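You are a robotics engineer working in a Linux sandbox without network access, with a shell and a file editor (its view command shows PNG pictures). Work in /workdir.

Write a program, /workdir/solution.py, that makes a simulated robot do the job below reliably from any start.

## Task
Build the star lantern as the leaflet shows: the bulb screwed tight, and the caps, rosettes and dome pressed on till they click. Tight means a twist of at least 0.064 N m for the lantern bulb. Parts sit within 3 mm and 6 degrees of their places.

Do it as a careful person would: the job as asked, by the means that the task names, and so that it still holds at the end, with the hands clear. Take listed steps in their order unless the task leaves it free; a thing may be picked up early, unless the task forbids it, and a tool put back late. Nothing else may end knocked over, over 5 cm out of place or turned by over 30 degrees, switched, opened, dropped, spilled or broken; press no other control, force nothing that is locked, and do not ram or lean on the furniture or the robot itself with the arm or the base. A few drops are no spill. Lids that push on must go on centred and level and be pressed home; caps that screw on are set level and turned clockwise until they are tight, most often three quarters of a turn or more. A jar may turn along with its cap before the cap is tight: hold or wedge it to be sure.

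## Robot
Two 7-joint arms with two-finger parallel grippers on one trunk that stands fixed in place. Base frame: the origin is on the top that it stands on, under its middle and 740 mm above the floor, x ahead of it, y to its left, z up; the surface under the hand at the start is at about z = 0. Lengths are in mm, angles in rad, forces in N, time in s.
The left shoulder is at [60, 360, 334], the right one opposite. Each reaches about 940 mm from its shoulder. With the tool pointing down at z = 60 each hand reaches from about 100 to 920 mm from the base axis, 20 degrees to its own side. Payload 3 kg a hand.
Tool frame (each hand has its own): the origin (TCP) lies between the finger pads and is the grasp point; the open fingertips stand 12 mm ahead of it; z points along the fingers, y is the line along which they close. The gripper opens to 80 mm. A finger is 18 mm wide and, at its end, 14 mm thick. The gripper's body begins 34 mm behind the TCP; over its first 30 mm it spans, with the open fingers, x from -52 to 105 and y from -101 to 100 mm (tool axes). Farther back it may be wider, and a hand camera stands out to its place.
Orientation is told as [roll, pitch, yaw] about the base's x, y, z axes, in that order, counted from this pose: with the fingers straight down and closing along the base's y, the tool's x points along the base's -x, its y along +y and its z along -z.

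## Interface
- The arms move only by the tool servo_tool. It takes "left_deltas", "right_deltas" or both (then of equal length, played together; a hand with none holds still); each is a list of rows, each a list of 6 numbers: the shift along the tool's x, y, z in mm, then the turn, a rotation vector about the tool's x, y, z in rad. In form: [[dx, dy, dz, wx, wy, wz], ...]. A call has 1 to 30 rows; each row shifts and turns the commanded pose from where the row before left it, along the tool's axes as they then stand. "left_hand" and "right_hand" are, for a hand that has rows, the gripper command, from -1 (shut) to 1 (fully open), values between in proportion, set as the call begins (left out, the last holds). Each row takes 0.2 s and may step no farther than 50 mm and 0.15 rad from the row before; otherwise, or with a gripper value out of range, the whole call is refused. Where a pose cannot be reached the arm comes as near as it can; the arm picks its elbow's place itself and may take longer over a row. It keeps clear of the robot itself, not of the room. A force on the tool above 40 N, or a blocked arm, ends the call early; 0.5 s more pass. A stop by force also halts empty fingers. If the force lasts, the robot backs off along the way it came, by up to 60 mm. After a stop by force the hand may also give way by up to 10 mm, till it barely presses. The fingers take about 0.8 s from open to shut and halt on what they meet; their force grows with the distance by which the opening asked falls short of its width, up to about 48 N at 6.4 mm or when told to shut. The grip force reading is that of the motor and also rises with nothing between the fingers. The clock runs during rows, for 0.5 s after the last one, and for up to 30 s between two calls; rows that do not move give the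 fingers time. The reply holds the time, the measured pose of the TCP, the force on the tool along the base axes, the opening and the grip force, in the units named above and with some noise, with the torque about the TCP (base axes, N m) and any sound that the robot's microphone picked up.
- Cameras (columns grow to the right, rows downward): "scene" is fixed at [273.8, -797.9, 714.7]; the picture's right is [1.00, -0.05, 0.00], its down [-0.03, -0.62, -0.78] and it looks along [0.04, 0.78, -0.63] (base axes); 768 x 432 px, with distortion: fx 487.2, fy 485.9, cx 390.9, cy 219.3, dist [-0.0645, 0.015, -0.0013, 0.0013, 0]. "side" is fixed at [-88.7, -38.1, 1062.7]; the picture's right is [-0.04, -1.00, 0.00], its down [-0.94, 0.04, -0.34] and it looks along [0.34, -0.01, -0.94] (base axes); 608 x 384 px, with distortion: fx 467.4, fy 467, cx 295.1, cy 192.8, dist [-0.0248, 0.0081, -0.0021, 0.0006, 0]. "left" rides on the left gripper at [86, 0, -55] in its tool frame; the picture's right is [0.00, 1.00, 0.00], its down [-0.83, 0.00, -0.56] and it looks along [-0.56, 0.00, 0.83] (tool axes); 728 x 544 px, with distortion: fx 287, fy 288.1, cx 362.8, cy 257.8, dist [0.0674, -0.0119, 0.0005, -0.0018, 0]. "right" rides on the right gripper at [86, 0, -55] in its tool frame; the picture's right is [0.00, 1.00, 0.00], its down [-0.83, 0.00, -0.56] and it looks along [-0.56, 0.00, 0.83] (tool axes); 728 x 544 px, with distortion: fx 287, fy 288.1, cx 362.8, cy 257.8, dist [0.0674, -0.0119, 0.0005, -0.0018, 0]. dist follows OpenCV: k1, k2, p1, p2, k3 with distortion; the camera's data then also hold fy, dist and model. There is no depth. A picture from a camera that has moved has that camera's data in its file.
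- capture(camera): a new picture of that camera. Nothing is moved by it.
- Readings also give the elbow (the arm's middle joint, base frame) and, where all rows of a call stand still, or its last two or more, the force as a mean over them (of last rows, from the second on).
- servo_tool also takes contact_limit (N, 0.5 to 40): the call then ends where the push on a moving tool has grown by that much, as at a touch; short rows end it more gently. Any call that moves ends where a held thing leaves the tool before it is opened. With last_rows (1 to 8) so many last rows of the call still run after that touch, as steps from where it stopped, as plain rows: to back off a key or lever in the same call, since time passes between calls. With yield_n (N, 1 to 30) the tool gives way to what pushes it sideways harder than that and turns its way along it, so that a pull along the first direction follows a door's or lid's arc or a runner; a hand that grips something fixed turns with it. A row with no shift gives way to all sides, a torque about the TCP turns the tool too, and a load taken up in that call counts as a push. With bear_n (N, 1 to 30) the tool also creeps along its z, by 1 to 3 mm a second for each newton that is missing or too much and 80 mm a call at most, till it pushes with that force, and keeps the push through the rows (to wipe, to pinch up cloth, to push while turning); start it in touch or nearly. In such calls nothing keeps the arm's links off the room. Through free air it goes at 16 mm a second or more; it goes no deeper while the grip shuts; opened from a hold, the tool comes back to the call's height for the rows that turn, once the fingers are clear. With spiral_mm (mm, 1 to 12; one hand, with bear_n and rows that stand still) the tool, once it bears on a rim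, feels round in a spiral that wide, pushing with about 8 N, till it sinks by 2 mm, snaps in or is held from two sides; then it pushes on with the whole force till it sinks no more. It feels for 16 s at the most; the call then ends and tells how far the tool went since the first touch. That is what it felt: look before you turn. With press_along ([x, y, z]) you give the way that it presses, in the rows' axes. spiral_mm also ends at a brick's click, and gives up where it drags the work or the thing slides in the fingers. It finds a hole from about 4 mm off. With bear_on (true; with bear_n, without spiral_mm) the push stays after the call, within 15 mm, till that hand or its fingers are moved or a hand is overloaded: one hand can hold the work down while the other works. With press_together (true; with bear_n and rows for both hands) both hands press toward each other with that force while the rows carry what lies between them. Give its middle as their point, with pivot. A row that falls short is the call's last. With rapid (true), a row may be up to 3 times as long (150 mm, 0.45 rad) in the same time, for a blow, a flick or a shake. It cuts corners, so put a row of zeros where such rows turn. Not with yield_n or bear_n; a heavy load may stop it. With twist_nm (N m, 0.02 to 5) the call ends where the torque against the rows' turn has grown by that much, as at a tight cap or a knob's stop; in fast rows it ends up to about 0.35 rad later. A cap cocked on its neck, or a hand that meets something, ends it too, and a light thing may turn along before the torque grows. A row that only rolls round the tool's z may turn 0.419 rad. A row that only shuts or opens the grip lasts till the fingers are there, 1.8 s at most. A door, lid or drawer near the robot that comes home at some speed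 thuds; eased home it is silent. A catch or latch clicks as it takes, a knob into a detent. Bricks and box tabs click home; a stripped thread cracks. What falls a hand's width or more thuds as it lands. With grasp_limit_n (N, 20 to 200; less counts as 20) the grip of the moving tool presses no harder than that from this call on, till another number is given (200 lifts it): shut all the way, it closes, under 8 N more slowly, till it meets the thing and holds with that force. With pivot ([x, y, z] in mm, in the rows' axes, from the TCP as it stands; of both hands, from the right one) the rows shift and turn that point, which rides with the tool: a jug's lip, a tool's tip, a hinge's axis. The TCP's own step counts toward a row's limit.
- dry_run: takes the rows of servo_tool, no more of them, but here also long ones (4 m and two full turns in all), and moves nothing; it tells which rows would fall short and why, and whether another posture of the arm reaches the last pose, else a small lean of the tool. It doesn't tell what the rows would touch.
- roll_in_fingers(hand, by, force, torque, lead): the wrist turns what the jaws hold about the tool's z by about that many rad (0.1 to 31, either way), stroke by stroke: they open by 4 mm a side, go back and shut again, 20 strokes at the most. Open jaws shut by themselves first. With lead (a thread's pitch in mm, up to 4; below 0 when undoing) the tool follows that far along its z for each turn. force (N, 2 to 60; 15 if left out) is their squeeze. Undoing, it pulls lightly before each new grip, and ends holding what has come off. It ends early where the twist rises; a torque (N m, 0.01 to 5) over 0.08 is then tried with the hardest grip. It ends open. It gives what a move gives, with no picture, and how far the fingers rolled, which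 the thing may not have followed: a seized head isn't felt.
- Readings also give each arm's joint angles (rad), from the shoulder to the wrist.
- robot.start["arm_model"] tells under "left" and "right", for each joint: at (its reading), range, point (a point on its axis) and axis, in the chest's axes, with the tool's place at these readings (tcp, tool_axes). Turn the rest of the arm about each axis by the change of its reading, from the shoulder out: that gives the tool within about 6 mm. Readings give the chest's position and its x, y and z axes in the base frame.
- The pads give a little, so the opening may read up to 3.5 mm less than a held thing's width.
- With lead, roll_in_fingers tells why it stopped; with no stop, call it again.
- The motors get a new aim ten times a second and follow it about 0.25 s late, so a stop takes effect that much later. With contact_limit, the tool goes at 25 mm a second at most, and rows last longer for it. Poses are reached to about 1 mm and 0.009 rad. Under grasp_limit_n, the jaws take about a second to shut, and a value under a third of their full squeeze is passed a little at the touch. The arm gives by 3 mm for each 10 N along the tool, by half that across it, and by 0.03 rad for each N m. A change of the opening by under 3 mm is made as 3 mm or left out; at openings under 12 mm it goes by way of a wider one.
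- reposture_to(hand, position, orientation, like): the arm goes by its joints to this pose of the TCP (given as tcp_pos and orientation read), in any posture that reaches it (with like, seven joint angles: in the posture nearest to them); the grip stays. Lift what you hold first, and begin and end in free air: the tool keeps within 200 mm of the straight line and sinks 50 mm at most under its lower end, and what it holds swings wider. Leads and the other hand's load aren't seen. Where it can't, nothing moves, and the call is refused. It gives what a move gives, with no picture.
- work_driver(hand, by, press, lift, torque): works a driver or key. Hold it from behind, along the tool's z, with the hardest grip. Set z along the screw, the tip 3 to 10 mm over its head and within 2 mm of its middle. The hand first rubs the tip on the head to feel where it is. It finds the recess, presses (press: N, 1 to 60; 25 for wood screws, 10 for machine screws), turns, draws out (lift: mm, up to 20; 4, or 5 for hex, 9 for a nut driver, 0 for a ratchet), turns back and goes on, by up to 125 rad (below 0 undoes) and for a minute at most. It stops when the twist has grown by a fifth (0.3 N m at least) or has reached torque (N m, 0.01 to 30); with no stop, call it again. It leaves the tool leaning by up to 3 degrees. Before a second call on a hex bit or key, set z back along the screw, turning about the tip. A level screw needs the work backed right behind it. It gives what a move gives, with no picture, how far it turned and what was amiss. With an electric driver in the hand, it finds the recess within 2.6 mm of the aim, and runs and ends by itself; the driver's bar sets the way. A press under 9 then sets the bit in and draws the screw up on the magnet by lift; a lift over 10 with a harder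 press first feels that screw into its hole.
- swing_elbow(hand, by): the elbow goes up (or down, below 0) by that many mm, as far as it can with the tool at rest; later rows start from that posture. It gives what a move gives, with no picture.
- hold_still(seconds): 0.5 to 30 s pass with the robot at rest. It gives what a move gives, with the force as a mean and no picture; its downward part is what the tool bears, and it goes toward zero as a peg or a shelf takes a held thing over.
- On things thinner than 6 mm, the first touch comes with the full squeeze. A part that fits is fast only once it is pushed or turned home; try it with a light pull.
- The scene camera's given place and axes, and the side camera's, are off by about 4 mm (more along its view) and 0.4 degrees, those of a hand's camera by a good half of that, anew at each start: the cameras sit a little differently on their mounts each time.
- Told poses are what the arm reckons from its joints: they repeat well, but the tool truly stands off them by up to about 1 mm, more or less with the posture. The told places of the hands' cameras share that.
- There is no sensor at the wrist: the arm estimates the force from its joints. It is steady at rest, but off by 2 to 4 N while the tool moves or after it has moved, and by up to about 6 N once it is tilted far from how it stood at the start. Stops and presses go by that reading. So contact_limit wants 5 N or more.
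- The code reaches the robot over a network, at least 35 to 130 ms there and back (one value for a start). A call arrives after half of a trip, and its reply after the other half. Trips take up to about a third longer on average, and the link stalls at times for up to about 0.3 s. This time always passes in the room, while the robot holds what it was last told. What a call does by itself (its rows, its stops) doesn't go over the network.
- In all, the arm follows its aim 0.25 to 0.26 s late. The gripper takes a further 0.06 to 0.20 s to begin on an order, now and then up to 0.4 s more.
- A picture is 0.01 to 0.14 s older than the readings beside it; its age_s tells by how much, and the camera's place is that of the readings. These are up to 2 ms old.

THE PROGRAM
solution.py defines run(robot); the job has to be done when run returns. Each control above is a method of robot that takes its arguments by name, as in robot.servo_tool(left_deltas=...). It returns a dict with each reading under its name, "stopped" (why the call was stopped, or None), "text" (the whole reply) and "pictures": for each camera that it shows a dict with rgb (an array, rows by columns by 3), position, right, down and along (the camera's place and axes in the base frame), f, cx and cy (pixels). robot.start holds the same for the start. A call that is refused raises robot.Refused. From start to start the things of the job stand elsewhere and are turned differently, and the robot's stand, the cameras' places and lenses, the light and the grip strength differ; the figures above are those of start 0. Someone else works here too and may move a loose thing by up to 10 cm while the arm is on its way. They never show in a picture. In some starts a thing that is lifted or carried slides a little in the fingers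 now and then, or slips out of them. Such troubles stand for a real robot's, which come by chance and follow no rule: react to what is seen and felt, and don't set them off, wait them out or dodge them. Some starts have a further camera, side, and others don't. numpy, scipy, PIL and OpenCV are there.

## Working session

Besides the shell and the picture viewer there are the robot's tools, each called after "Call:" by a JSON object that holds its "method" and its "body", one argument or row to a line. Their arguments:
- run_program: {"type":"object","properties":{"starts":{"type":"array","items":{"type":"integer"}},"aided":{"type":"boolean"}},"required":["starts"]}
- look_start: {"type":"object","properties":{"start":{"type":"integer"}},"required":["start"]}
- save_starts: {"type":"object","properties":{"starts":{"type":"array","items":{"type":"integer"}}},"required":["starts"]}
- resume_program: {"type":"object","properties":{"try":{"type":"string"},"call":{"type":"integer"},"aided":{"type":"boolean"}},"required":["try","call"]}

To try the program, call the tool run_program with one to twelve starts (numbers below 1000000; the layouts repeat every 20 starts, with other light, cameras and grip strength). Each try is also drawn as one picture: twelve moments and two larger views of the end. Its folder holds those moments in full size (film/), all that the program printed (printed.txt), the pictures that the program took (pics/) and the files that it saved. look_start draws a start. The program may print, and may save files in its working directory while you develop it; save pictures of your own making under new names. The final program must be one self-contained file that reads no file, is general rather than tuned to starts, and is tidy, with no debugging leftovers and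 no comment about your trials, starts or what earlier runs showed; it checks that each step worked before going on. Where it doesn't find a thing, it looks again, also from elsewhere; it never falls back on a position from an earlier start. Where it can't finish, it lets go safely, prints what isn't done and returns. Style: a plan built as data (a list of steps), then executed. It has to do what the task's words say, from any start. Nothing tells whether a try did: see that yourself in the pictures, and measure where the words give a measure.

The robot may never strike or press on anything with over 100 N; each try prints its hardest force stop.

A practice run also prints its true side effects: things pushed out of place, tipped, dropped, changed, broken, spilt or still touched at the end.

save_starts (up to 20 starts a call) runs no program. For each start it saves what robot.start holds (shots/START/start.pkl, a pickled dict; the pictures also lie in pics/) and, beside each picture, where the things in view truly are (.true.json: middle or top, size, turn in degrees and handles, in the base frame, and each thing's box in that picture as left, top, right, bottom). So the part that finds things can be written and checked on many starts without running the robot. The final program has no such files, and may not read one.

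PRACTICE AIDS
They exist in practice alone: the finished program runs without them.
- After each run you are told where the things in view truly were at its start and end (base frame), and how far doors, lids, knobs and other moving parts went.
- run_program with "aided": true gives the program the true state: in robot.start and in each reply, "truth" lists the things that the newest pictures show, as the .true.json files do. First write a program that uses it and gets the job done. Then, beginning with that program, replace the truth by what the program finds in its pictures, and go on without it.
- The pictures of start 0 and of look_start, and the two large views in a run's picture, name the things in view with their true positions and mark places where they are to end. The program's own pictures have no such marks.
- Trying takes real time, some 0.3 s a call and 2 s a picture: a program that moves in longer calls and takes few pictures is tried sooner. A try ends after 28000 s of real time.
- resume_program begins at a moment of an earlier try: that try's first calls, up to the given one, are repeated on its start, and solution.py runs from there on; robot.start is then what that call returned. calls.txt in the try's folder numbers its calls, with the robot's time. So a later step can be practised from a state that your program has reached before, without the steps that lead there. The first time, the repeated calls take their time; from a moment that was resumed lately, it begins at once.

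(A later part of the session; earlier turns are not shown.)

```bash
cd /workdir && sed -n 1,330p dev/job.py
```

```text
# --------------------------------------------------------------------------- the job

# seat: the part's pose on the frame. clear: how far over its seat it is free of everything.
# rest: how far over its seat it may come to rest once it is on its peg or in its socket.
# side: the arm that fetches it. fasten: what is done once it has been lowered to its seat.
Step = namedtuple("Step", "name part seat clear rest side fasten")

ATTEMPTS = 14
CARRY_Z = 62
NEAREST_FRAME = 228
FOREARM_ROOM = 170
MARGIN_COSTS = {2: 1.2, 5: .4, 9: 0}


def on_peg(radius, fifths, z, yaw=0.0):
    return upright(0, 0, 0, fifths * TURN / 5) @ upright(radius, 0, z, yaw)


class Job:
    """The two arms and what is known about the table."""

    def __init__(self, robot):
        self.robot = robot
        self.arms = {side: Arm(robot, side) for side in ("right", "left")}
        self.frame = self.ground = self.astray = None
        self.leaflet, self.loose, self.done, self.failed_grasps = [], [], [], []

    # What is where

    def lantern(self, left_out=None):
        """The frame with the parts that are on it."""
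        parts = [solid for step in self.done if step is not left_out for solid in placed(step.part.shape, step.seat)]
        return placed(FRAME + parts, self.frame)

    def scenery(self):
        return self.lantern() + placed(LOOP, self.frame) + self.leaflet

    def loose_solids(self, *left_out):
        return [solid for part, pose in self.loose if not any(pose is other for other in left_out)
                for solid in placed(part.shape, pose)]

    def solids(self, *left_out):
        """All that stands on the table, without the loose parts at these poses."""
        return self.scenery() + self.loose_solids(*left_out)

    def floor(self):
        """A map of the heights that nothing loose can lie under."""
        heights = cv2.erode(np.minimum(self.ground.heights, TRAY_Z), disc(5))
        return cv2.circle(heights, tuple(map(int, self.frame[:2, 3] - MAP_CORNER)), 120, FLOOR_Z, -1)

    def obstacles(self, *left_out):
        return Obstacles(self.ground, self.solids(*left_out) + POST)

    def follow_frame(self, view, hiding=(), search=False):
        """Brings the frame's pose up to date. With search, it may have been moved far."""
        pose = fit_frame([view], self.frame, self.lantern()[len(FRAME):] + list(hiding))
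        if pose is None and search:
            pose = find_frame(view, hiding)
            if pose is not None:
                turned = turn_to_loop([view], pose)
                change = yaw_of(self.frame) - yaw_of(pose)
                pose = pose @ upright(0, 0, 0, change - wrap(change, TURN / 5)) if turned is None else turned
        if pose is not None:
            self.frame = pose
        return pose is not None

    @staticmethod
    def lookouts(arm):
        """Aims from which the camera looks straight down, first on the arm's own tray."""
        places = ((420, 280, 0), (400, 60, 0), (400, 470, 0), (520, 330, .3), (330, 160, -.7))
        return [np.array([x, arm.sign * y, 300, arm.sign * yaw, .6]) for x, y, yaw in places]

    def look_round(self, arm, lookout):
        """Looks at the table. Returns the view and whether the frame was seen."""
        self.travel(arm, lookout, opening=None if arm.load else 80)
        arm.lift_elbow()
        view = arm.look()
        frame_seen = self.follow_frame(view, arm.carried(), search=True)
        self.ground = Ground(view, self.scenery() + arm.carried(), self.ground)
        return view, frame_seen

    def note_parts(self, view, hiding=()):
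        """Puts the loose parts that the latest view shows on the map, and returns them."""
        found = find_parts(view, self.ground, self.scenery() + list(hiding))
        self.loose = found + [(part, pose) for part, pose in self.loose if not self.ground.seen[cell_of(pose[:2, 3])]
                              and all(norm(pose[:2, 3] - other[:2, 3]) > 20 for _, other in found)]
        return found

    def survey(self, arm, lookout):
        return self.note_parts(self.look_round(arm, lookout)[0], arm.carried())

    def look_from(self, arm, aims):
        """Views from those of the aims that the hand can get to."""
        views = []
        for aim in map(arm.outward, np.array(aims)):
            way = self.route(arm, self.obstacles(), hand_points(80), arm.aim, aim)
            if way and arm.reaches(way):
                arm.go(way, opening=80)
                views.append(arm.look())
        return views

    def get_bearings(self):
        """Finds the frame, its loop, the leaflet and what lies in the trays."""
        for arm in self.arms.values():
            arm.go([np.r_[arm.aim[:2], 350, arm.aim[3:]]])
        self.park(self.arms["left"])
        views = []
        for lookouts in zip(*(self.lookouts(arm) for arm in self.arms.values())):
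            for arm, lookout in zip(self.arms.values(), lookouts):
                arm.go([lookout], opening=80)
                arm.balance_colours()
                views.append(arm.look())
                self.park(arm)
            for view in views[::-1]:
                pose = find_frame(view)
                self.frame = None if pose is None else turn_to_loop(views, pose)
                if self.frame is not None:
                    self.leaflet = find_leaflet(views, self.frame)
                    for each in views:
                        self.ground = Ground(each, self.scenery(), self.ground)
                        self.note_parts(each)
                    return
        raise Setback("the frame and its loop weren't found")

    def calibrate(self, arm):
        """Learns how the camera sits on the hand by looking at the frame from several sides."""
        for lookout in self.lookouts(arm):
            if self.look_round(arm, lookout)[1]:
                break
        middle = self.frame[:2, 3]
        views = self.look_from(arm, [[*middle + (60, 0), 250, 0, .3]] + [
            [*middle + polar(30, yaw), 115, yaw, 0] for yaw in np.array([0, -1.3, -2.6]) * arm.sign])
        if len(views) < 2:
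            raise Setback("the frame can't be looked at closely")
        flat = upright(*middle, 0, yaw_of(self.frame))
        found = fit(views, FRAME, flat, (5, 5, 0, .003, .003, .1), self.lantern()[len(FRAME):],
                    (9, 9, 6, 4, 3, 3), (3, 3, 3, .005, .005, .005))
        if found.share < .65:
            raise Setback("the frame didn't look the same from all sides")
        self.frame, arm.mount, arm.calibrated = found.pose, found.mount, True

    # Getting about

    @staticmethod
    def route(arm, obstacles, points, start, goal):
        """The lowest clear way up from start, across, and down to goal. None if there is none."""
        hang = max(aim[2] - apply(aim_pose(aim), points)[:, 2].min() for aim in (start, goal))
        for height in CARRY_Z + hang + np.array([0, 25, 60, 130, 220]):
            first, last = (arm.outward(np.r_[aim[:2], max(aim[2], height), aim[3:]]) for aim in (start, goal))
            across = [arm.outward(aim) for aim in line(first, last)]
            ends = line(start, first, 10) + line(last, goal, 10)
            fine = [aim for pair in zip([first] + across, across) for aim in line(*pair, 12, .08)]
            if obstacles.margin(points, fine, headroom=8) >= 9 and obstacles.margin(points, ends):
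                return [first, *across, goal]
        return None

    def travel(self, arm, goal, opening=None):
        points = hand_points(max(opening or 0, arm.opening), arm.load)
        way = self.route(arm, self.obstacles(), points, arm.aim, goal)
        arm.go(way or [arm.outward(np.r_[aim[:2], 320, aim[3:]]) for aim in (arm.aim, goal)] + [goal], opening=opening)

    def other_than(self, arm):
        return self.arms["right" if arm.side == "left" else "left"]

    def park(self, arm):
        goal = np.array([340, arm.sign * 570, 330, 0, 0])
        if norm(arm.aim - goal) > 10:
            if arm.aim[2] < 280:
                self.travel(arm, goal)
            else:
                arm.go([arm.outward(aim) for aim in line(arm.aim, goal)])

    # Choosing a grasp

    def crowding(self, arm, aim):
        """How much nearer than it should the wide end of the forearm comes to the leaflet's side edges."""
        corners = np.reshape([points for points, _ in self.leaflet], (-1, 3))
        return (FOREARM_ROOM - norm(corners - arm.wrist(aim), axis=1)).max(initial=0)

    def awkwardness(self, arm, aim):
        """The cost of a grasp for a twisted wrist, a cramped elbow or forearm, and earlier failures of its like."""
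        failures = sum(norm((aim - other)[:3]) < 20 and norm((aim - other)[3:]) < .4 for other in self.failed_grasps)
        cramp = max(0, 225 - arm.stretch(raised(aim, 25))) / 20 + self.crowding(arm, aim) / 12
        return .25 * abs(arm.twist(aim)) + cramp + failures

    def grasps(self, arm, part, pose, obstacles):
        """Aims at which the hand can grip a standing part, as (cost, aim).

        A steep hand may stay a little short. A point's boss has ten sides, and is best held by its flats.
        """
        points, choices = hand_points(part.width + FINGER_PLAY), []
        stances = [(lean, 0) for lean in LEANS] + [(lean, 6) for lean in LEANS[-3:]]
        for lean, short in stances[:1] if part is BULB else stances:
            for k in range(0, 20, 2 if part is ROSETTE else 1):
                yaw, on_corners = yaw_of(pose) + k * TURN / 20, k % 2 * (part.turns == 1)
                place = pose[:3, 3] + (*polar(short, yaw), part.tips + tip_drop(lean))
                aim = arm.aim_for(aim_pose([*place, yaw, lean]))
                if arm.may_reach(aim) and (lean == 0 or abs(arm.twist(aim)) < 1.25):
                    margin = obstacles.margin(points, [aim])
                    if margin:
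                        cost = 3 * lean + short / 12 + 1.5 * on_corners + MARGIN_COSTS[margin]
                        choices.append((cost + self.awkwardness(arm, aim), aim))
        return choices

    def pinches(self, arm, part, pose, obstacles):
        """Ways to pinch a part however it lies, as (cost, hover, aim, width), the best for righting it first."""
        points, choices = apply(pose, skin(part.shape)), []
        offsets = [(x, 0, z) for x in (0, -4, 4, -7, 7) for z in (0, 4, 7, 9, 10.5)]
        anchors = apply(pose, np.outer((.2, .5, .75), (0, 0, part.top)))
        for yaw in np.arctan2(pose[1, 2], pose[0, 2]) + np.arange(24) * TURN / 24:
            for lean in PINCH_LEANS:
                axes = aim_pose([0, 0, 0, yaw, lean])
                turned = points @ axes[:3, :3]
                for place in (anchor @ axes[:3, :3] - offset for anchor in anchors for offset in offsets):
                    pinch = judge_pinch(turned - place)
                    if pinch:
                        middle, width, cost = pinch
                        aim = arm.aim_for(axes @ make_pose(place + (0, middle, 0)))
                        hover = arm.aim_for(axes @ make_pose((place[0], place[1] + middle, turned[:, 2].min() - 17)))
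                        tilt = righting_lean(inv(aim_pose(aim)) @ pose)[1]
                        cost += tilt_cost(part, tilt) + .5 * abs(lean) + self.awkwardness(arm, aim)
                        choices.append((cost, hover, aim, width))
        clear = []
        for cost, hover, aim, width in choices:
            natural = arm.may_reach(aim) and (aim[4] < 1 or abs(arm.twist(aim)) < .6)
            margin = natural and obstacles.margin(hand_points(width + PINCH_PLAY), [aim])
            if margin:
                clear.append((cost + MARGIN_COSTS[margin] / 2, hover, aim, width))
        return sorted(clear, key=lambda choice: choice[0])

    def seatings(self, arm, step, hold, obstacles):
        """Aims at which a part held so lies on its seat, the best first."""
        points, choices = hand_points(step.part.width + FINGER_PLAY), []
        for yaw in np.arange(step.part.turns) * TURN / step.part.turns:
            aim = arm.aim_for(self.frame @ step.seat @ upright(0, 0, 0, yaw) @ inv(hold))
            natural = aim[4] < .15 or aim[4] < STEEPEST_SEATING and abs(arm.twist(aim)) < 1.25
            if natural and arm.may_reach(aim) and arm.stretch(raised(aim, step.clear)) > 225:
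                margin = obstacles.margin(points, [aim], headroom=.5)
                if margin:
                    choices.append((.25 * abs(arm.twist(aim)) + MARGIN_COSTS[margin], aim))
        return sorted(choices, key=lambda choice: choice[0])

    def choose_grasp(self, arm, part, pose, obstacles, step=None):
        """The best grasp with its way there: if possible, one from which the step's seat can be reached."""
        choices = []
        for cost, aim in self.grasps(arm, part, pose, obstacles):
            choices.append((cost + 4, aim, False))
            seatings = self.seatings(arm, step, inv(aim_pose(aim)) @ pose, obstacles) if step else []
            choices += [(cost + more, aim, True) for more, _ in seatings[:1]]
        points, out_of_reach = hand_points(part.width + FINGER_PLAY), []
        for _, aim, to_seat in sorted(choices, key=lambda choice: choice[0]):
            if len(out_of_reach) < 40 and not any(aim is other for other in out_of_reach):
                hover = raised(aim, part.top - part.tips + 6)
                outlook = arm.outward(np.r_[hover[:2] + polar(50 * (aim[4] < .3), aim[3]), 105, aim[3:]])
                ways = [self.route(arm, obstacles, points, *ends) for ends in ((arm.aim, outlook), (outlook, hover))]
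                inward, load = np.r_[polar(-5, arm.azimuth(aim)), 0, 0, 0], Load(part, inv(aim_pose(aim)) @ pose)
                if not (all(ways) and arm.reaches(*ways, [hover + inward], [aim + inward])):
                    out_of_reach.append(aim)
                elif not to_seat or self.way_to_seat(arm, step, load, hover, obstacles):
                    return aim, ways
        return None

    def way_to_seat(self, arm, step, load, start, obstacles):
        """A way from start to just over the step's seat for a hand with that load. None if there is none."""
        for _, aim in self.seatings(arm, step, load.pose, obstacles)[:6]:
            way = self.route(arm, obstacles, hand_points(load.part.width, load), start, raised(aim, step.clear))
            if way and arm.reaches(way, [aim]):
                return way
        return None

    # Handling parts

    def find(self, arm, part):
        """The poses of the loose parts of a kind, the easiest to take first."""
        def difficulty(pose):
            failures = sum(norm(pose[:2, 3] - aim[:2]) < 20 for aim in self.failed_grasps)
            return failures, -norm(pose[:2, 3] - arm.shoulder[:2])

        for lookout in self.lookouts(arm):
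            poses = [pose for other, pose in self.survey(arm, lookout) if other is part]
            if poses:
                return sorted(poses, key=difficulty)
        self.astray = part
        raise Setback("no %s was found" % part.name)

    def forget(self, part, pose):
        """Takes a part off the map. It counts as astray until it is fastened or put down."""
        self.loose, self.astray = [found for found in self.loose if found[1] is not pose], part

    def grip(self, arm, part, pose, grasp):
        """Moves in on a part from close by, shuts the fingers on it and lifts it."""
        self.failed_grasps.append(grasp)
        if arm.creep(grasp) > 3:
            raise Setback("the fingers met something beside the %s" % part.name)
        arm.shut(part.squeeze)
        if abs(arm.opening - part.width) > 3.5:
            raise Setback("the fingers didn't close on the %s" % part.name)
        arm.load = Load(part, inv(arm.pose) @ pose)
        arm.go([raised(arm.aim, part.top - part.tips + 6)], stride=10)
        self.failed_grasps.pop()

    def pick(self, arm, part, pose, grasp, ways):
        """Takes a standing part, after two closer looks on the way to it."""
        self.forget(part, pose)
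        others, hand, views = self.solids(), inv(pose) @ aim_pose(grasp), []

        def look_again(guess, reaches):
            views.append(arm.look())
            found = fit(views, part.shape, guess, (6, 6, 1, 0, 0, .1 * (part.turns < 20)), others, reaches)
            coloured = coverage(views[-1], part.shape, found.pose, part.paint, others, shade=True)[0]
            if found.share < .45 or coloured < .55:
                self.failed_grasps.append(grasp)
                raise Setback("the %s isn't where it was" % part.name)
            return found.pose

        arm.go(ways[0], opening=part.width + FINGER_PLAY)
        pose = look_again(pose, WIDE_REACHES)
        correction = arm.aim_for(pose @ hand) - grasp
        arm.approach([aim + correction for aim in ways[1]], stride=20)
        pose = look_again(pose, WIDE_REACHES[1:])
        grasp = arm.aim_for(pose @ hand)
        arm.go([np.r_[grasp[:2], arm.aim[2], grasp[3:]]])
        self.grip(arm, part, pose, grasp)
        arm.load.pose[1, 3] = 0

    def set_down(self, arm):
        """Puts the load on bare table as upright as it goes, where the hand can take it again from above."""
        part, hold = arm.load
        obstacles, points = self.obstacles(), hand_points(part.width + FINGER_PLAY, arm.load)
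        lean, tilt = righting_lean(hold)
```

```bash
cd /workdir && sed -n 331,640p dev/job.py
```

```text
        height = -apply(aim_pose([0, 0, 0, 0, lean]), points)[:, 2].min()
        room = cv2.distanceTransform(self.ground.bare.astype(np.uint8), cv2.DIST_L2, 5)
        spots = (np.argwhere(room[::10, ::10] > 30) * 10)[:, ::-1] + MAP_CORNER
        aims = [np.r_[spot, height, arm.azimuth(spot), lean] for spot in spots
                if 330 < norm(spot - arm.shoulder[:2]) < 580 and abs(arm.azimuth(spot)) < .7]

        def now_and_later(aim):
            leans = 0, PINCH_LEANS[-1] * (tilt > part.steady)
            return [raised(aim, 2)] + [np.r_[aim[:2], max(height, 40) + 20, aim[3], each] for each in leans]

        def cost(aim):
            crowding = max(self.crowding(arm, each) for each in now_and_later(aim))
            return norm(aim[:2] - arm.aim[:2]) - 8 * min(room[cell_of(aim)], 60) + 30 * crowding

        def roomy(aim):
            return arm.stretch(raised(aim, 60)) > 250 and obstacles.margin(points, now_and_later(aim)) >= 9

        for aim in islice(filter(roomy, sorted(aims, key=cost)), 0, 90, 3):
            way = self.route(arm, obstacles, points, arm.aim, raised(aim, 20))
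            if way and arm.reaches(way, [aim]):
                arm.approach(way)
                arm.lower(height - 4, height + 2, limit=6, stride=2)
                self.release(arm, part)
                self.astray = None
                return
        raise Setback("there is no way to a place for the %s" % part.name)

    def rescue(self, arm, part, pose):
        """Takes a part from however it lies and puts it on bare table, turned toward upright."""
        self.forget(part, pose)
        obstacles = self.obstacles()
        for _, hover, aim, width in self.pinches(arm, part, pose, obstacles)[:150]:
            points = hand_points(width + PINCH_PLAY)
            free = obstacles.margin(points, line(hover, aim, 5))
            way = free and self.route(arm, obstacles, points, arm.aim, hover)
            if way and arm.reaches(way, [aim]):
                arm.approach(way, opening=width + PINCH_PLAY)
                self.grip(arm, part._replace(width=width, squeeze=25), pose, aim)
                self.set_down(arm)
                self.astray = part
                return
        raise Setback("the %s can't be gripped where it is" % part.name)

    def find_stray(self, arm, part):
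        """The pose of a part that got away, looked for first near the hand. None if it isn't seen."""
        near = arm.aim[:2]
        ahead = arm.azimuth(near)
        first = arm.outward(np.r_[near + polar(50, ahead), 170, ahead, .6])
        for lookout in [first] * arm.reaches([first]) + self.lookouts(arm):
            spots = find_strays(self.look_round(arm, lookout)[0], self.ground, part, self.solids())
            for spot in sorted(spots, key=lambda spot: norm(spot - near))[:2]:
                views = self.look_from(arm, [[*spot, 75 + 1.3 * part.top, arm.azimuth(spot) + turn, 0]
                                             for turn in (-1.5, 1.5, 0)])
                if len(views) > 1:
                    self.follow_frame(views[-1])
                    pose = search_pose(views, part, spot, self.solids(), self.floor())
                    if pose is not None:
                        return pose
        return None

    def retrieve(self, arm):
        """Deals with the part that is astray. True if it is the bulb and stands in its socket."""
        part = self.astray
        pose = self.find_stray(arm, part)
        stands = pose is not None and pose[2, 2] > np.cos(.35 if part is BULB else .16)
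        if pose is None or stands and pose[2, 3] < TRAY_Z + 5:
            self.astray = None
        elif stands and part is BULB and norm((pose @ (0, 0, 20, 1))[:2] - self.frame[:2, 3]) < 6:
            return True
        else:
            self.rescue(arm, part, pose)
        return False

    @staticmethod
    def release(arm, part):
        arm.open(part.width + FINGER_PLAY)
        arm.go([raised(arm.aim, part.top - part.tips + 8)], stride=10)

    def fetch(self, arm, step):
        """Takes a part for the step. A neighbour that is in the hand's way is first put aside."""
        poses = self.find(arm, step.part)
        for pose in poses:
            choice = self.choose_grasp(arm, step.part, pose, self.obstacles(pose), step)
            if choice:
                return self.pick(arm, step.part, pose, *choice)
        neighbours = sorted(self.loose, key=lambda found: norm(found[1][:2, 3] - poses[0][:2, 3]))
        for part, pose in neighbours[1:5]:
            if self.choose_grasp(arm, step.part, poses[0], self.obstacles(poses[0], pose)):
                choice = self.choose_grasp(arm, part, pose, self.obstacles(pose))
                if choice:
                    self.pick(arm, part, pose, *choice)
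                    return self.set_down(arm)
        return self.rescue(arm, step.part, poses[0])

    def make_room(self, arm):
        """Moves the frame away from the robot's post, as straight ahead as the things beside it allow."""
        beside = Obstacles(self.ground, self.leaflet + self.loose_solids())
        for shift in polar(45, np.array([0, .3, -.3, .6, -.6, .9, -.9])):
            if beside.margin(lathe([(127, 0)], sides=60), [[*self.frame[:2, 3] + shift, 2, 0, 0]]):
                return self.slide_frame(arm, shift)

    def slide_frame(self, arm, shift):
        """Slides the frame over the table by its farthest tall peg, or by the star point that is on that peg."""
        part, obstacles = POINTS[0], self.obstacles()
        peg = max((self.frame @ on_peg(TALL_PEG_RADIUS, k, FLOOR_Z) for k in range(5)), key=lambda pose: pose[0, 3])
        opening = part.width + FINGER_PLAY
        for _, aim in sorted(self.grasps(arm, part, peg, obstacles), key=lambda choice: choice[0]):
            way = self.route(arm, obstacles, hand_points(opening), arm.aim, raised(aim, 35))
            goal = aim + (*shift, 0, 0, 0)
            if way and arm.reaches(way, [aim], [goal]):
                arm.approach(way, opening=opening)
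                if arm.creep(aim) > 3:
                    raise Setback("the fingers met something beside the frame's peg")
                arm.shut(20)
                arm.creep(goal, limit=15, stride=4)
                self.frame = upright(*(arm.aim - aim)[:2], 0) @ self.frame
                arm.open(opening)
                return arm.go([raised(arm.aim, 35)], stride=10)

    def seat_aim(self, arm, step):
        """The aim nearest to the hand's yaw at which the load lies on its seat."""
        turns = np.arange(step.part.turns) * TURN / step.part.turns
        aims = [arm.aim_for(self.frame @ step.seat @ upright(0, 0, 0, yaw) @ inv(arm.load.pose)) for yaw in turns]
        return min(aims, key=lambda aim: abs(aim[3] - arm.aim[3]))

    def bring(self, arm, step):
        """Carries the load over its seat. If this grip doesn't allow that, puts it down and returns False."""
        way = self.way_to_seat(arm, step, arm.load, arm.aim, self.obstacles())
        if way:
            arm.approach(way)
        else:
            self.set_down(arm)
        return bool(way)

    def see_frame(self, arm):
        if not self.follow_frame(arm.look(), arm.carried()):
            raise Setback("the frame isn't where it was")

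    def insert(self, arm, step):
        """Lines the load up by sight and lowers it onto its peg or into its socket."""
        self.see_frame(arm)
        goal = self.seat_aim(arm, step)
        arm.go([raised(goal, step.clear)])
        arm.lower(goal[2] - 2, goal[2] + step.rest, limit=8, stride=2)
        sunk = arm.clicks or arm.z - goal[2] < step.rest or arm.feel_for_hole()
        if not arm.clicks:
            self.see_frame(arm)
            if not sunk or norm(self.off_seat(arm, step)[:2]) > 4.5:
                raise Setback("the %s missed its seat" % step.name)

    def off_seat(self, arm, step):
        """Where the load is, counted from its seat, if it hasn't slid in the fingers."""
        return (inv(self.frame @ step.seat) @ arm.pose @ arm.load.pose)[:3, 3]

    def feel_top(self, arm, step, opening=0):
        """Touches the top of the step's part with the fingertips. Returns how much too high it stands."""
        seat = self.frame @ step.seat
        obstacles, points = self.obstacles(), hand_points(opening)
        aims = [arm.aim_for(aim_pose([*seat[:2, 3], seat[2, 3] + step.part.top + 12.3, arm.aim[3] + turn, 0]))
                for turn in (0, .6, -.6, 1.2, -1.2, 1.8, -1.8)]
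        for aim in aims:
            if arm.may_reach(aim) and obstacles.margin(points, [raised(aim, 10)]):
                arm.go([np.r_[arm.aim[:2], max(arm.aim[2], aim[2] + 16), arm.aim[3:]], raised(aim, 16)])
                arm.servo(STILL * 5, opening, grasp_limit_n=20)
                arm.lower(aim[2] - 4, aim[2] + 2, limit=6, stride=1.5)
                return arm.z - aim[2]
        raise Setback("the top of the %s can't be reached" % step.name)

    # Fastening

    def screw(self, arm, step):
        """Turns the bulb in until it is tight, and feels whether it is down in its socket."""
        bulb, tight = step.part, False
        for _ in range(4):
            if arm.load:
                arm.open(bulb.width + 8)
            else:
                excess = self.feel_top(arm, step)
                arm.go([raised(arm.aim, 15)])
                if excess < -2.5:
                    raise Setback("the bulb isn't in its socket")
                if tight and excess < 2.5:
                    return
                arm.open(bulb.width + 8)
                arm.creep(raised(arm.aim, bulb.tips - bulb.top - 15))
            tight = any(arm.roll(9, BULB_TORQUE) for _ in range(4))
            self.release(arm, bulb)
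            self.follow_frame(arm.look(), placed(bulb.shape, self.frame @ step.seat))
        raise Setback("the bulb doesn't get tight")

    def settle(self, arm, step):
        """Works a star point down between the ribs of its cell. In doubt, feels how high it lies."""
        for swing in (.08, .18):
            if self.off_seat(arm, step)[2] > 2.5:
                arm.wiggle(swing)
        doubtful = self.off_seat(arm, step)[2] > 2.5
        self.release(arm, step.part)
        if doubtful:
            if self.feel_top(arm, step, opening=12) > 2.5:
                raise Setback("the %s rests on the ribs" % step.name)
            arm.go([raised(arm.aim, 20)])

    def click(self, arm, step):
        """Presses a part home, first in the grip and then, if need be, with the fingertips."""
        seat_z = (self.frame @ step.seat)[2, 3]
        if arm.clicks == 0:
            arm.press(24, seat_z + step.part.tips + tip_drop(arm.aim[4]) - 2.5)
        self.release(arm, step.part)
        for force in (30, 45):
            if arm.clicks == 0:
                self.feel_top(arm, step)
                arm.press(force, seat_z + step.part.top + 12 - 3)
                arm.go([raised(arm.aim, 15)])
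        if arm.clicks == 0:
            raise Setback("the %s didn't click" % step.name)

    # Carrying out the plan

    def attempt(self, arm, step):
        """One go at a step. False if it only put a part down in a better place."""
        if not arm.calibrated:
            self.calibrate(arm)
        if self.frame[0, 3] < NEAREST_FRAME and not arm.load:
            self.make_room(arm)
        if arm.load:
            astray = self.astray
            self.survey(arm, self.lookouts(arm)[0])
            self.set_down(arm)
            self.astray = astray
        elif self.astray and self.retrieve(arm):
            self.screw(arm, step)
            return True
        elif not self.astray:
            self.fetch(arm, step)
        if not (arm.load and self.bring(arm, step)):
            return False
        arm.clicks = 0
        self.insert(arm, step)
        step.fasten(self, arm, step)
        return True

    def carry_out(self, step):
        """Works at a step until it is done. False if it can't be."""
        arm, self.failed_grasps = self.arms[step.side], []
        for _ in range(ATTEMPTS):
            try:
                self.park(self.other_than(arm))
                if self.attempt(arm, step):
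                    self.done.append(step)
                    self.astray = None
                    return True
            except Setback as setback:
                print("%s: %s" % (step.name, setback))
                arm.back_off()
        return False

    def let_go(self):
        for arm in self.arms.values():
            if arm.load:
                self.set_down(arm)

    def look_over(self):
        """Looks at the lantern from above and strikes out the steps whose parts aren't in their places."""
        if self.done:
            arm = self.arms[self.done[-1].side]
            self.park(self.other_than(arm))
            view, _ = self.look_round(arm, arm.outward(np.r_[self.frame[:2, 3] + (70, 0), 200, 0, .6]))
            seen = [coverage(view, step.part.shape, self.frame @ step.seat, step.part.paint, self.lantern(step))
                    for step in self.done]
            self.done = [step for step, (share, area) in zip(self.done, seen) if share > .5 or area < 60]

    def clear_hands(self):
        for arm in self.arms.values():
            self.park(arm)


def make_plan():
    """The leaflet's steps, in its order."""
    plan = [Step("bulb", BULB, upright(0, 0, FLOOR_Z), 36, 8.5, "right", Job.screw)]
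    plan += [Step(POINTS[k].name, POINTS[k], on_peg(TALL_PEG_RADIUS, k, FLOOR_Z), 39, 14, "left", Job.settle)
             for k in (0, 2, 4, 3, 1)]
    plan += [Step("cap %d" % (k + 1), CAP, on_peg(TALL_PEG_RADIUS, k, FLOOR_Z + 20), 19, 4, "right", Job.click)
             for k in range(5)]
    plan += [Step("rosette %d" % (k + 1), ROSETTE, on_peg(SHORT_PEG_RADIUS, k + .5, FLOOR_Z, TURN / 20), 21, 4,
                  "right", Job.click) for k in range(5)]
    return plan + [Step("dome", DOME, upright(0, 0, FLOOR_Z), 47, 4, "left", Job.click)]


def run(robot):
    plan, job = make_plan(), Job(robot)

    def build():
        job.get_bearings()
        for step in plan:
            if not job.carry_out(step):
                break

    for stage in (build, job.let_go, job.look_over, job.clear_hands):
        try:
            stage()
        except Setback as setback:
            print(setback)
    done = [step.name for step in job.done]
    missing = [step.name for step in plan if step.name not in done]
    print("Not done: " + ", ".join(missing) if missing else "The lantern is built.")
```

View /workdir/tmp/v.png

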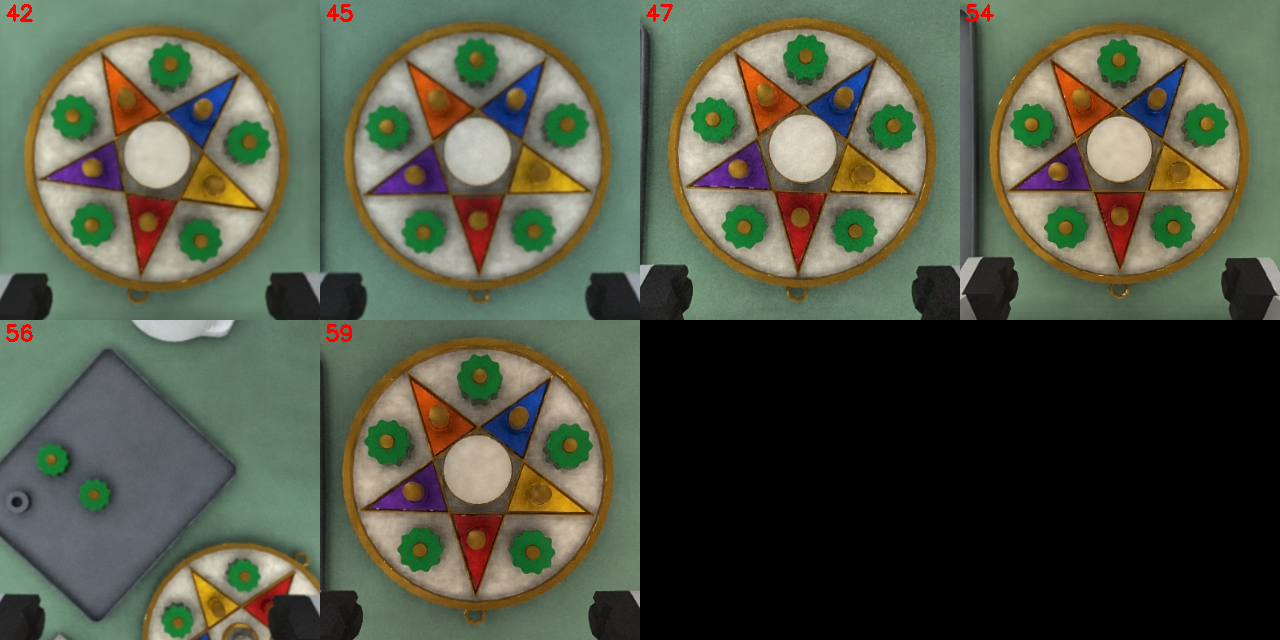

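```bash
cd /workdir && cat lg.sh; cat dev/dbg.py; tail -60 runs/037_start56/log.txt | cut -c1-220
```

```text
#!/bin/bash
# lg.sh run_start [from-regex] [to-regex] : condensed log   (run_start like 012_start5)
f=$(ls -d /workdir/runs/$1* | head -1)/log.txt
awk -v a="$2" -v b="$3" 'a==""||$0~a{p=1} b!=""&&p&&$0~b{exit} p' $f | grep -v "^> \(survey\|choose_grasp\|off_seat\|find_stray\|pinches\|feel_top\|bring\|insert\)" | grep -v "^? dry" | sed 's/ cpu[0-9.]*//;s/stopped in row [0-9]* ([a-z]* hand): //'


# ---- development helpers
import pickle, re, time, traceback
LOG = open('log.txt', 'w')
np.set_printoptions(precision=2, suppress=True, linewidth=200)
def log(*a): print(re.sub(' +', ' ', ' '.join(map(str, a))).replace('[ ', '[').replace(' ]', ']'), file=LOG, flush=True)
STD = ('time', 'left_', 'right_', 'chest', 'left joints', 'right joints', 'stops so far')
def extra(rep): return ' | '.join(l for l in rep['text'].split('\n') if not l.startswith(STD)).replace('the force on the tool changed by as much as was asked; the commanded pose now lies on the row\'s line, as far along as the tool got', 'TOUCH')
def six(T): return np.r_[T[:3, 3], np.degrees(Rotation.from_matrix(T[:3, :3]).as_rotvec())]
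N = [0]; LAST = [None]
_read = Arm.read
def read(self, reply):
    _read(self, reply)
    s = self.side
    log(f". #{N[0]} {reply['time']:.1f} {s[0]} {self.aim_for(self.pose)} w{self.opening} g{reply[s+'_finger_force']} F{np.array(reply[s+'_ft_force'])} E{np.array(reply[s+'_elbow']).round().astype(int)} J{np.array(reply[s+'_joint angles'])} {extra(reply)}")
    return reply
Arm.read = read
_fit = fit
def fit(views, shape, pose, slack, *a, **k):
    r = _fit(views, shape, pose, slack, *a, **k)
    who = sys._getframe(1).f_code.co_name
    if who not in ('<genexpr>', 'find_parts'):
        log(f"~ #{N[0]} {who} {six(r.pose)} d{six(inv(pose) @ r.pose)} n{r.matched} s{r.share:.2f}")
    return r
import sys
def traced(name, show=lambda self, r, a: ''):
    f = getattr(Job, name); static = isinstance(Job.__dict__[name], staticmethod)
    def g(*a, **k):
        t = time.process_time(); log('>', name, *[x.name for x in a if isinstance(x, (Step, Part))])
        try: r = f(*a, **k)
        except Setback as e: log('! SETBACK', name, e); raise
        x = show(a[0], r, a)
        if x: log('<', name, x, f'cpu{time.process_time()-t:.1f}')
        return r
    setattr(Job, name, staticmethod(g) if static else g)
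traced('survey', lambda s, r, a: ' '.join(f"{p.name[:3]}({T[0,3]:.0f},{T[1,3]:.0f})" for p, T in r))
traced('choose_grasp', lambda s, r, a: str(r and r[0]))
traced('off_seat', lambda s, r, a: str(r))
traced('find_stray', lambda s, r, a: 'None' if r is None else f"{apply(r, np.array([[14.6*(a[2].turns==1),0,a[2].top/2]]))[0]} tilt {np.degrees(np.arccos(r[2,2].clip(-1,1))):.0f}")
traced('pinches', lambda s, r, a: f'{len(r)} ' + ' '.join(f'{c:.1f} {aim} w{w:.0f};' for c, _, aim, w in r[:2]))
traced('feel_top', lambda s, r, a: f'{r:.1f}')
traced('calibrate', lambda s, r, a: f'{six(a[1].mount)}')
traced('bring', lambda s, r, a: str(r))
for n in ('make_room', 'pick', 'set_down', 'insert', 'screw', 'settle', 'click', 'carry_out', 'rescue'): traced(n)
class Counted:
    def __init__(self, robot): self._r = robot
    def __getattr__(self, n):
        f = getattr(self._r, n)
        if n in ('start', 'Refused'): return f
        def g(**k):
            N[0] += 1
            try: r = f(**k)
            except self._r.Refused as e: log('! REFUSED', n, e); raise
            if n == 'dry_run' and 'every row' not in r['text']: log('? dry', r['text'][:140].replace('\n', ' '))
            return r
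        return g
_run = run
def run(robot): _run(Counted(robot))

_shut = Arm.shut
_coverage = coverage
def coverage(*a, **k):
    r = _coverage(*a, **k)
    if sys._getframe(1).f_code.co_name in ('look_over', 'look_again'): log('COVER', a[3], round(r[0], 2), r[1])
    return r
_search = search_pose
def search_pose(views, part, spot, known, floor):
    r = _search(views, part, spot, known, floor)
    T = LAST[0]; T = T['things'] if isinstance(T, dict) else T or []
    t = min([t for t in T if 'centre' in t and part.name.split()[0] in t['name']], key=lambda t: norm(spot - t['centre'][:2]), default=None)
    log('SEARCH', part.name, spot, r is not None, 'true', t and (t['centre'], t['tilt']))
    pickle.dump(dict(part=part.name, spot=spot, known=known, floor=floor.astype(np.float16), pose=r, truth=t, views=[v.n for v in views]), open('search_%03d.pkl' % N[0], 'wb'))
    return r
_look = Arm.look
def look(self):
    reply = self.call("capture", camera=self.side); LAST[:] = [reply.get('truth')]
    view = View(reply["pictures"][self.side], self.mount, placed(finger_shape(self.opening), self.pose), self.gains)
    pickle.dump(dict(gains=self.gains, side=self.side, pose=self.pose, mount=self.mount, opening=self.opening, load=self.load and (self.load.part.name, self.load.pose), truth=reply.get('truth')), open('look_%03d.pkl' % N[0], 'wb'))
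    if self.load and reply.get('truth'):
        P = self.pose @ self.load.pose
        c = apply(P, np.array([[14.6 * (self.load.part.turns == 1), 0, self.load.part.top / 2]]))[0]
        T = reply['truth']; T = T['things'] if isinstance(T, dict) and 'things' in T else T
        try:
            t = min([t for t in T if 'centre' in t], key=lambda t: norm(c - t['centre']))
            if norm(c - t['centre']) < 30: log('T', N[0], t['name'], self.pose[:3, :3].T @ (t['centre'] - c), t['tilt'], t['yaw'], np.degrees(yaw_of(P)).round(1))
        except Exception as e: log('T?', e, str(T)[:300])
    view.n = N[0]
    return view
Arm.look = look
. #667 1167.4 r [539.3 -360.2 153.7 0. 0.77] w40.0 g23.1 F[-1.7 -2.5 -1.6] E[285 -208 516] J[-2.29 -0.83 2.13 1.8 0.48 1.7 -0.42] 
. #668 1172.2 r [539.6 -359.7 52. 0. 0.77] w40.0 g22.8 F[-1.9 -4.1 -1.1] E[314 -198 460] J[-2.36 -1. 2.24 1.77 0.61 1.57 -0.45] 
. #669 1175.5 r [539.7 -360.1 31.3 0. 0.77] w39.9 g21.7 F[-1. -3.9 -1.1] E[320 -200 450] J[-2.38 -1.03 2.28 1.76 0.62 1.54 -0.44] stopped in row 14 (right hand): TOUCH
. #670 1176.9 r [539.7 -360.1 31.3 0. 0.77] w51.9 g0.0 F[-1.1 -3.9 -1.1] E[320 -200 450] J[-2.38 -1.03 2.28 1.76 0.62 1.54 -0.44] 
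. #671 1178.0 r [539.7 -360.3 50.7 0. 0.77] w51.9 g0.1 F[-1.4 -3.4 -1.7] E[315 -200 461] J[-2.37 -1. 2.25 1.77 0.6 1.57 -0.44] 
> find_stray rosette
. #673 1179.9 r [590.3 -359.7 169.9 0. 0.6] w79.9 g0.0 F[-1.3 -2.2 -0.5] E[287 -214 518] J[-2.3 -0.82 2.11 1.72 0.54 1.62 -0.41] 
. #674 1181.4 r [590.2 -360.9 169.2 -0. 0.6] w79.9 g0.1 F[-2.1 -2.6 -0.6] E[286 -305 563] J[-2.74 -0.56 2.68 1.75 0.19 1.5 -0.15] right hand out of reach, approached as far as the arm can: row 1
~ #675 fit_frame [362.7 9.17 0.29 -0.02 -0.03 -177.83] d[-2.58 -5.18 0.29 0.02 -0.01 -0.82] n33 s0.37
~ #675 fit_frame [362.61 8.33 0.39 -0.05 0. 37.8] d[6.21 8.28 0.39 -0.04 0.01 4.34] n33 s0.37
. #676 1184.2 r [419.8 -280.2 300.5 0. 0.6] w79.9 g0.1 F[-1.6 -1.4 -0.7] E[109 -394 655] J[-2.13 0.18 2.33 2.27 0. 1.59 0.24] 
~ #677 fit_frame [358.72 5.53 0.81 0.01 -0.14 -177.01] d[1.59 -1.76 0.81 0.09 0. 0.01] n534 s0.87
. #678 1187.0 r [400. -59.7 299.8 0. 0.6] w79.9 g0.0 F[-1.1 -2.7 0.1] E[135 -291 644] J[-1.8 -0.08 2.36 2.06 0.36 1.56 0.45] 
~ #679 fit_frame [360.45 5.08 0.33 0.07 0.01 -177.27] d[-1.7 0.54 0.33 -0.01 0.05 -0.26] n446 s0.84
. #680 1190.8 r [399.9 -470.1 299.5 0. 0.6] w79.9 g0.0 F[-1.7 -1.7 -1.2] E[72 -462 644] J[-2.24 0.35 2.08 2.3 -0.33 1.65 0.04] 
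. #681 1191.8 r [400. -469.9 299.5 0. 0.6] w79.9 g0.0 F[-1.4 -2. -1.2] E[74 -442 650] J[-2.36 0.3 2.17 2.3 -0.29 1.63 -0.01] right hand out of reach, approached as far as the arm can: row 1
~ #682 fit_frame [357.92 6.79 0.1 0. 0.03 -177.12] d[2.44 -1.83 0.1 -0.02 0. 0.15] n135 s0.68
~ #682 fit_frame [358.02 7.09 0.1 0.01 0.01 38.68] d[1.99 2.37 0.1 0.01 0. -0.87] n166 s0.56
. #683 1194.5 r [520.6 -329.8 300. -0.3 0.61] w79.9 g0.0 F[-1.3 -2.1 0.4] E[187 -313 631] J[-2.27 -0.22 2.21 1.94 0.28 1.68 0.13] 
~ #684 fit_frame [358.76 4.94 0.64 -0.01 0.03 -177.12] d[1.69 0.06 0.64 -0.02 -0.01 0.15] n465 s0.89
. #685 1197.7 r [330.3 -159.5 300.1 0.7 0.6] w79.9 g0.1 F[-0.9 -1.3 -0.1] E[108 -397 655] J[-1.75 0.28 2.44 2.36 -0.14 1.61 0.11] 
~ #686 fit_frame [358.86 5.64 0.28 -0.06 -0.1 -177.34] d[-0.14 -0.7 0.28 0.06 -0.04 -0.22] n397 s0.88
< find_stray None cpu2.5
> survey
. #687 1200.5 r [419.9 -279.9 299.9 0. 0.6] w79.9 g0.0 F[-1.7 -1.1 -0.5] E[114 -411 652] J[-1.95 0.23 2.15 2.27 -0.03 1.59 0.29] 
~ #688 fit_frame [358.87 5.54 0.76 -0. -0.09 -177.06] d[-0. 0.11 0.76 0.06 -0. 0.28] n524 s0.86
< survey ros(338,-260) ros(339,-330) ros(605,-374) cpu0.8
> choose_grasp rosette rosette 3
< choose_grasp [605.06 -374.03 20.5 -0.34 -0.] cpu0.1
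> pick rosette
. #691 1204.5 r [652.6 -391.1 104.7 -0.34 0.] w51.0 g0.0 F[-1.4 1.7 1.3] E[279 -244 547] J[-2.41 -0.67 2.34 2.01 0.7 0.77 -0.17] 
~ #692 look_again [605.06 -374.03 -0. 0. -0. 160.69] d[0. 0. 0. -0. 0. 0.] n0 s0.00
COVER 4 0.0 4922
! SETBACK pick the rosette isn't where it was
. #693 1206.0 r [652.5 -391. 104.7 -0.34 0.] w61.9 g0.0 F[-1.4 1.7 1.3] E[279 -244 547] J[-2.41 -0.67 2.34 2.01 0.7 0.77 -0.17] 
. #694 1207.9 r [652.1 -390.6 164.6 -0.34 0.] w61.9 g0.1 F[-0.7 0.1 0.1] E[253 -250 574] J[-2.32 -0.57 2.21 2.02 0.61 0.86 -0.11] 
> find_stray rosette
. #696 1210.5 r [702. -393.1 170.5 -0.05 0.6] w79.9 g0.0 F[-3. -2. -0.3] E[366 -297 429] J[-2.73 -1.1 2.26 1.02 0.62 1.89 -0.29] 
~ #697 fit_frame [358.87 5.54 0. -0. -0. -177.06] d[0. 0. 0. 0. 0. -0.] n0 s0.00
~ #697 fit_frame [0. -850. 0. 0. 0. 0.] d[0. 0. 0. 0. 0. 0.] n0 s0.00
. #698 1214.0 r [419.3 -280.3 299.7 -0. 0.6] w79.9 g0.1 F[-0.5 -2.3 -1.2] E[90 -232 633] J[-1.17 -0.43 1.23 2.25 0.35 1.68 -0.16] 
. #699 1215.1 r [419.6 -279.9 299.7 -0. 0.6] w79.9 g0.0 F[-1.7 -2.9 -0.3] E[93 -278 648] J[-0.98 -0.28 1.08 2.26 0.26 1.63 -0.04] right hand out of reach, approached as far as the arm can: row 1
~ #700 fit_frame [358.96 5.72 0.62 0.03 -0.1 -177.09] d[-0.1 -0.18 0.62 0.07 0.02 -0.03] n519 s0.84
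. #702 1219.3 r [582.5 -373.4 101.2 -1.52 -0.] w79.9 g0.2 F[-1.6 0.6 -1.3] E[236 -436 599] J[-0.65 0.4 0.59 2.31 -0.44 0.54 1.81] 
. #705 1225.5 r [582.5 -372.9 101. 1.47 0.] w79.9 g0.1 F[-1.3 0.1 0.3] E[225 -541 550] J[-1.13 0.7 1.07 2.25 -0.95 0.77 -0.86] 
. #708 1229.2 r [582.5 -373. 101.2 -0.02 -0.] w79.9 g0.1 F[-1.2 0.9 0.1] E[232 -485 582] J[-0.93 0.52 0.86 2.28 -0.69 0.62 0.47] 
~ #709 fit_frame [358.96 5.72 0. -0. -0. -177.09] d[-0. -0. 0. 0. 0. -0.] n0 s0.00
SEARCH rosette [582.25 -373.43] False true None
. #710 1241.1 r [400.1 -59.7 300.3 -0. 0.6] w79.9 g0.1 F[-1.1 -3.6 -0.9] E[198 -382 629] J[-0.79 0.34 1.47 2.08 0.06 1.48 0.73] 
. #711 1242.5 r [400.1 -60. 300.2 -0. 0.6] w79.9 g0.1 F[-1.9 -1.3 -0.6] E[157 -327 644] J[-0.45 0.1 1.06 2.07 0.25 1.52 0.55] right hand out of reach, approached as far as the arm can: row 1
~ #712 fit_frame [360.31 4.98 0.42 0.07 0.01 -177.36] d[-1.31 0.8 0.42 -0.01 0.05 -0.27] n466 s0.86
. #713 1246.2 r [399.9 -469.9 300.5 -0. 0.6] w79.9 g0.1 F[-2.5 -1.4 0.4] E[95 -339 658] J[-0.75 -0.19 0.5 2.31 -0.07 1.57 -0.27] 
~ #714 fit_frame [357.55 6.33 0.26 -0.04 -0. -177.19] d[2.69 -1.47 0.26 0. -0.03 0.18] n137 s0.66
~ #714 fit_frame [357.42 6.17 0.47 0.01 -0. 38.73] d[0.9 2.06 0.47 0.01 -0. 0.19] n172 s0.55
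. #715 1248.9 r [520.5 -330.2 300.1 -0.3 0.61] w79.9 g0.0 F[-1.3 -2.1 0.3] E[185 -391 634] J[-0.67 0.17 0.69 1.95 0.09 1.63 0.33] 
~ #716 fit_frame [358.94 4.6 0.64 -0. 0.07 -177.13] d[1.39 0.32 0.64 -0.04 0. 0.24] n449 s0.87
. #717 1252.1 r [330.2 -159.8 299.6 0.7 0.6] w79.9 g0.0 F[-0.4 -2.1 -0.5] E[20 -278 648] J[-0.32 -0.36 0.92 2.36 0.16 1.61 -0.26] 
. #718 1253.1 r [330.3 -159.5 299.8 0.7 0.6] w79.9 g0.1 F[-0.5 -2.1 -0.2] E[33 -299 654] J[-0.14 -0.3 0.76 2.36 0.11 1.6 -0.2] right hand out of reach, approached as far as the arm can: row 1
~ #719 fit_frame [358.95 5.5 0.18 -0.07 -0.12 -177.41] d[-0.05 -0.89 0.18 0.08 -0.05 -0.28] n405 s0.89
< find_stray None cpu11.1
```

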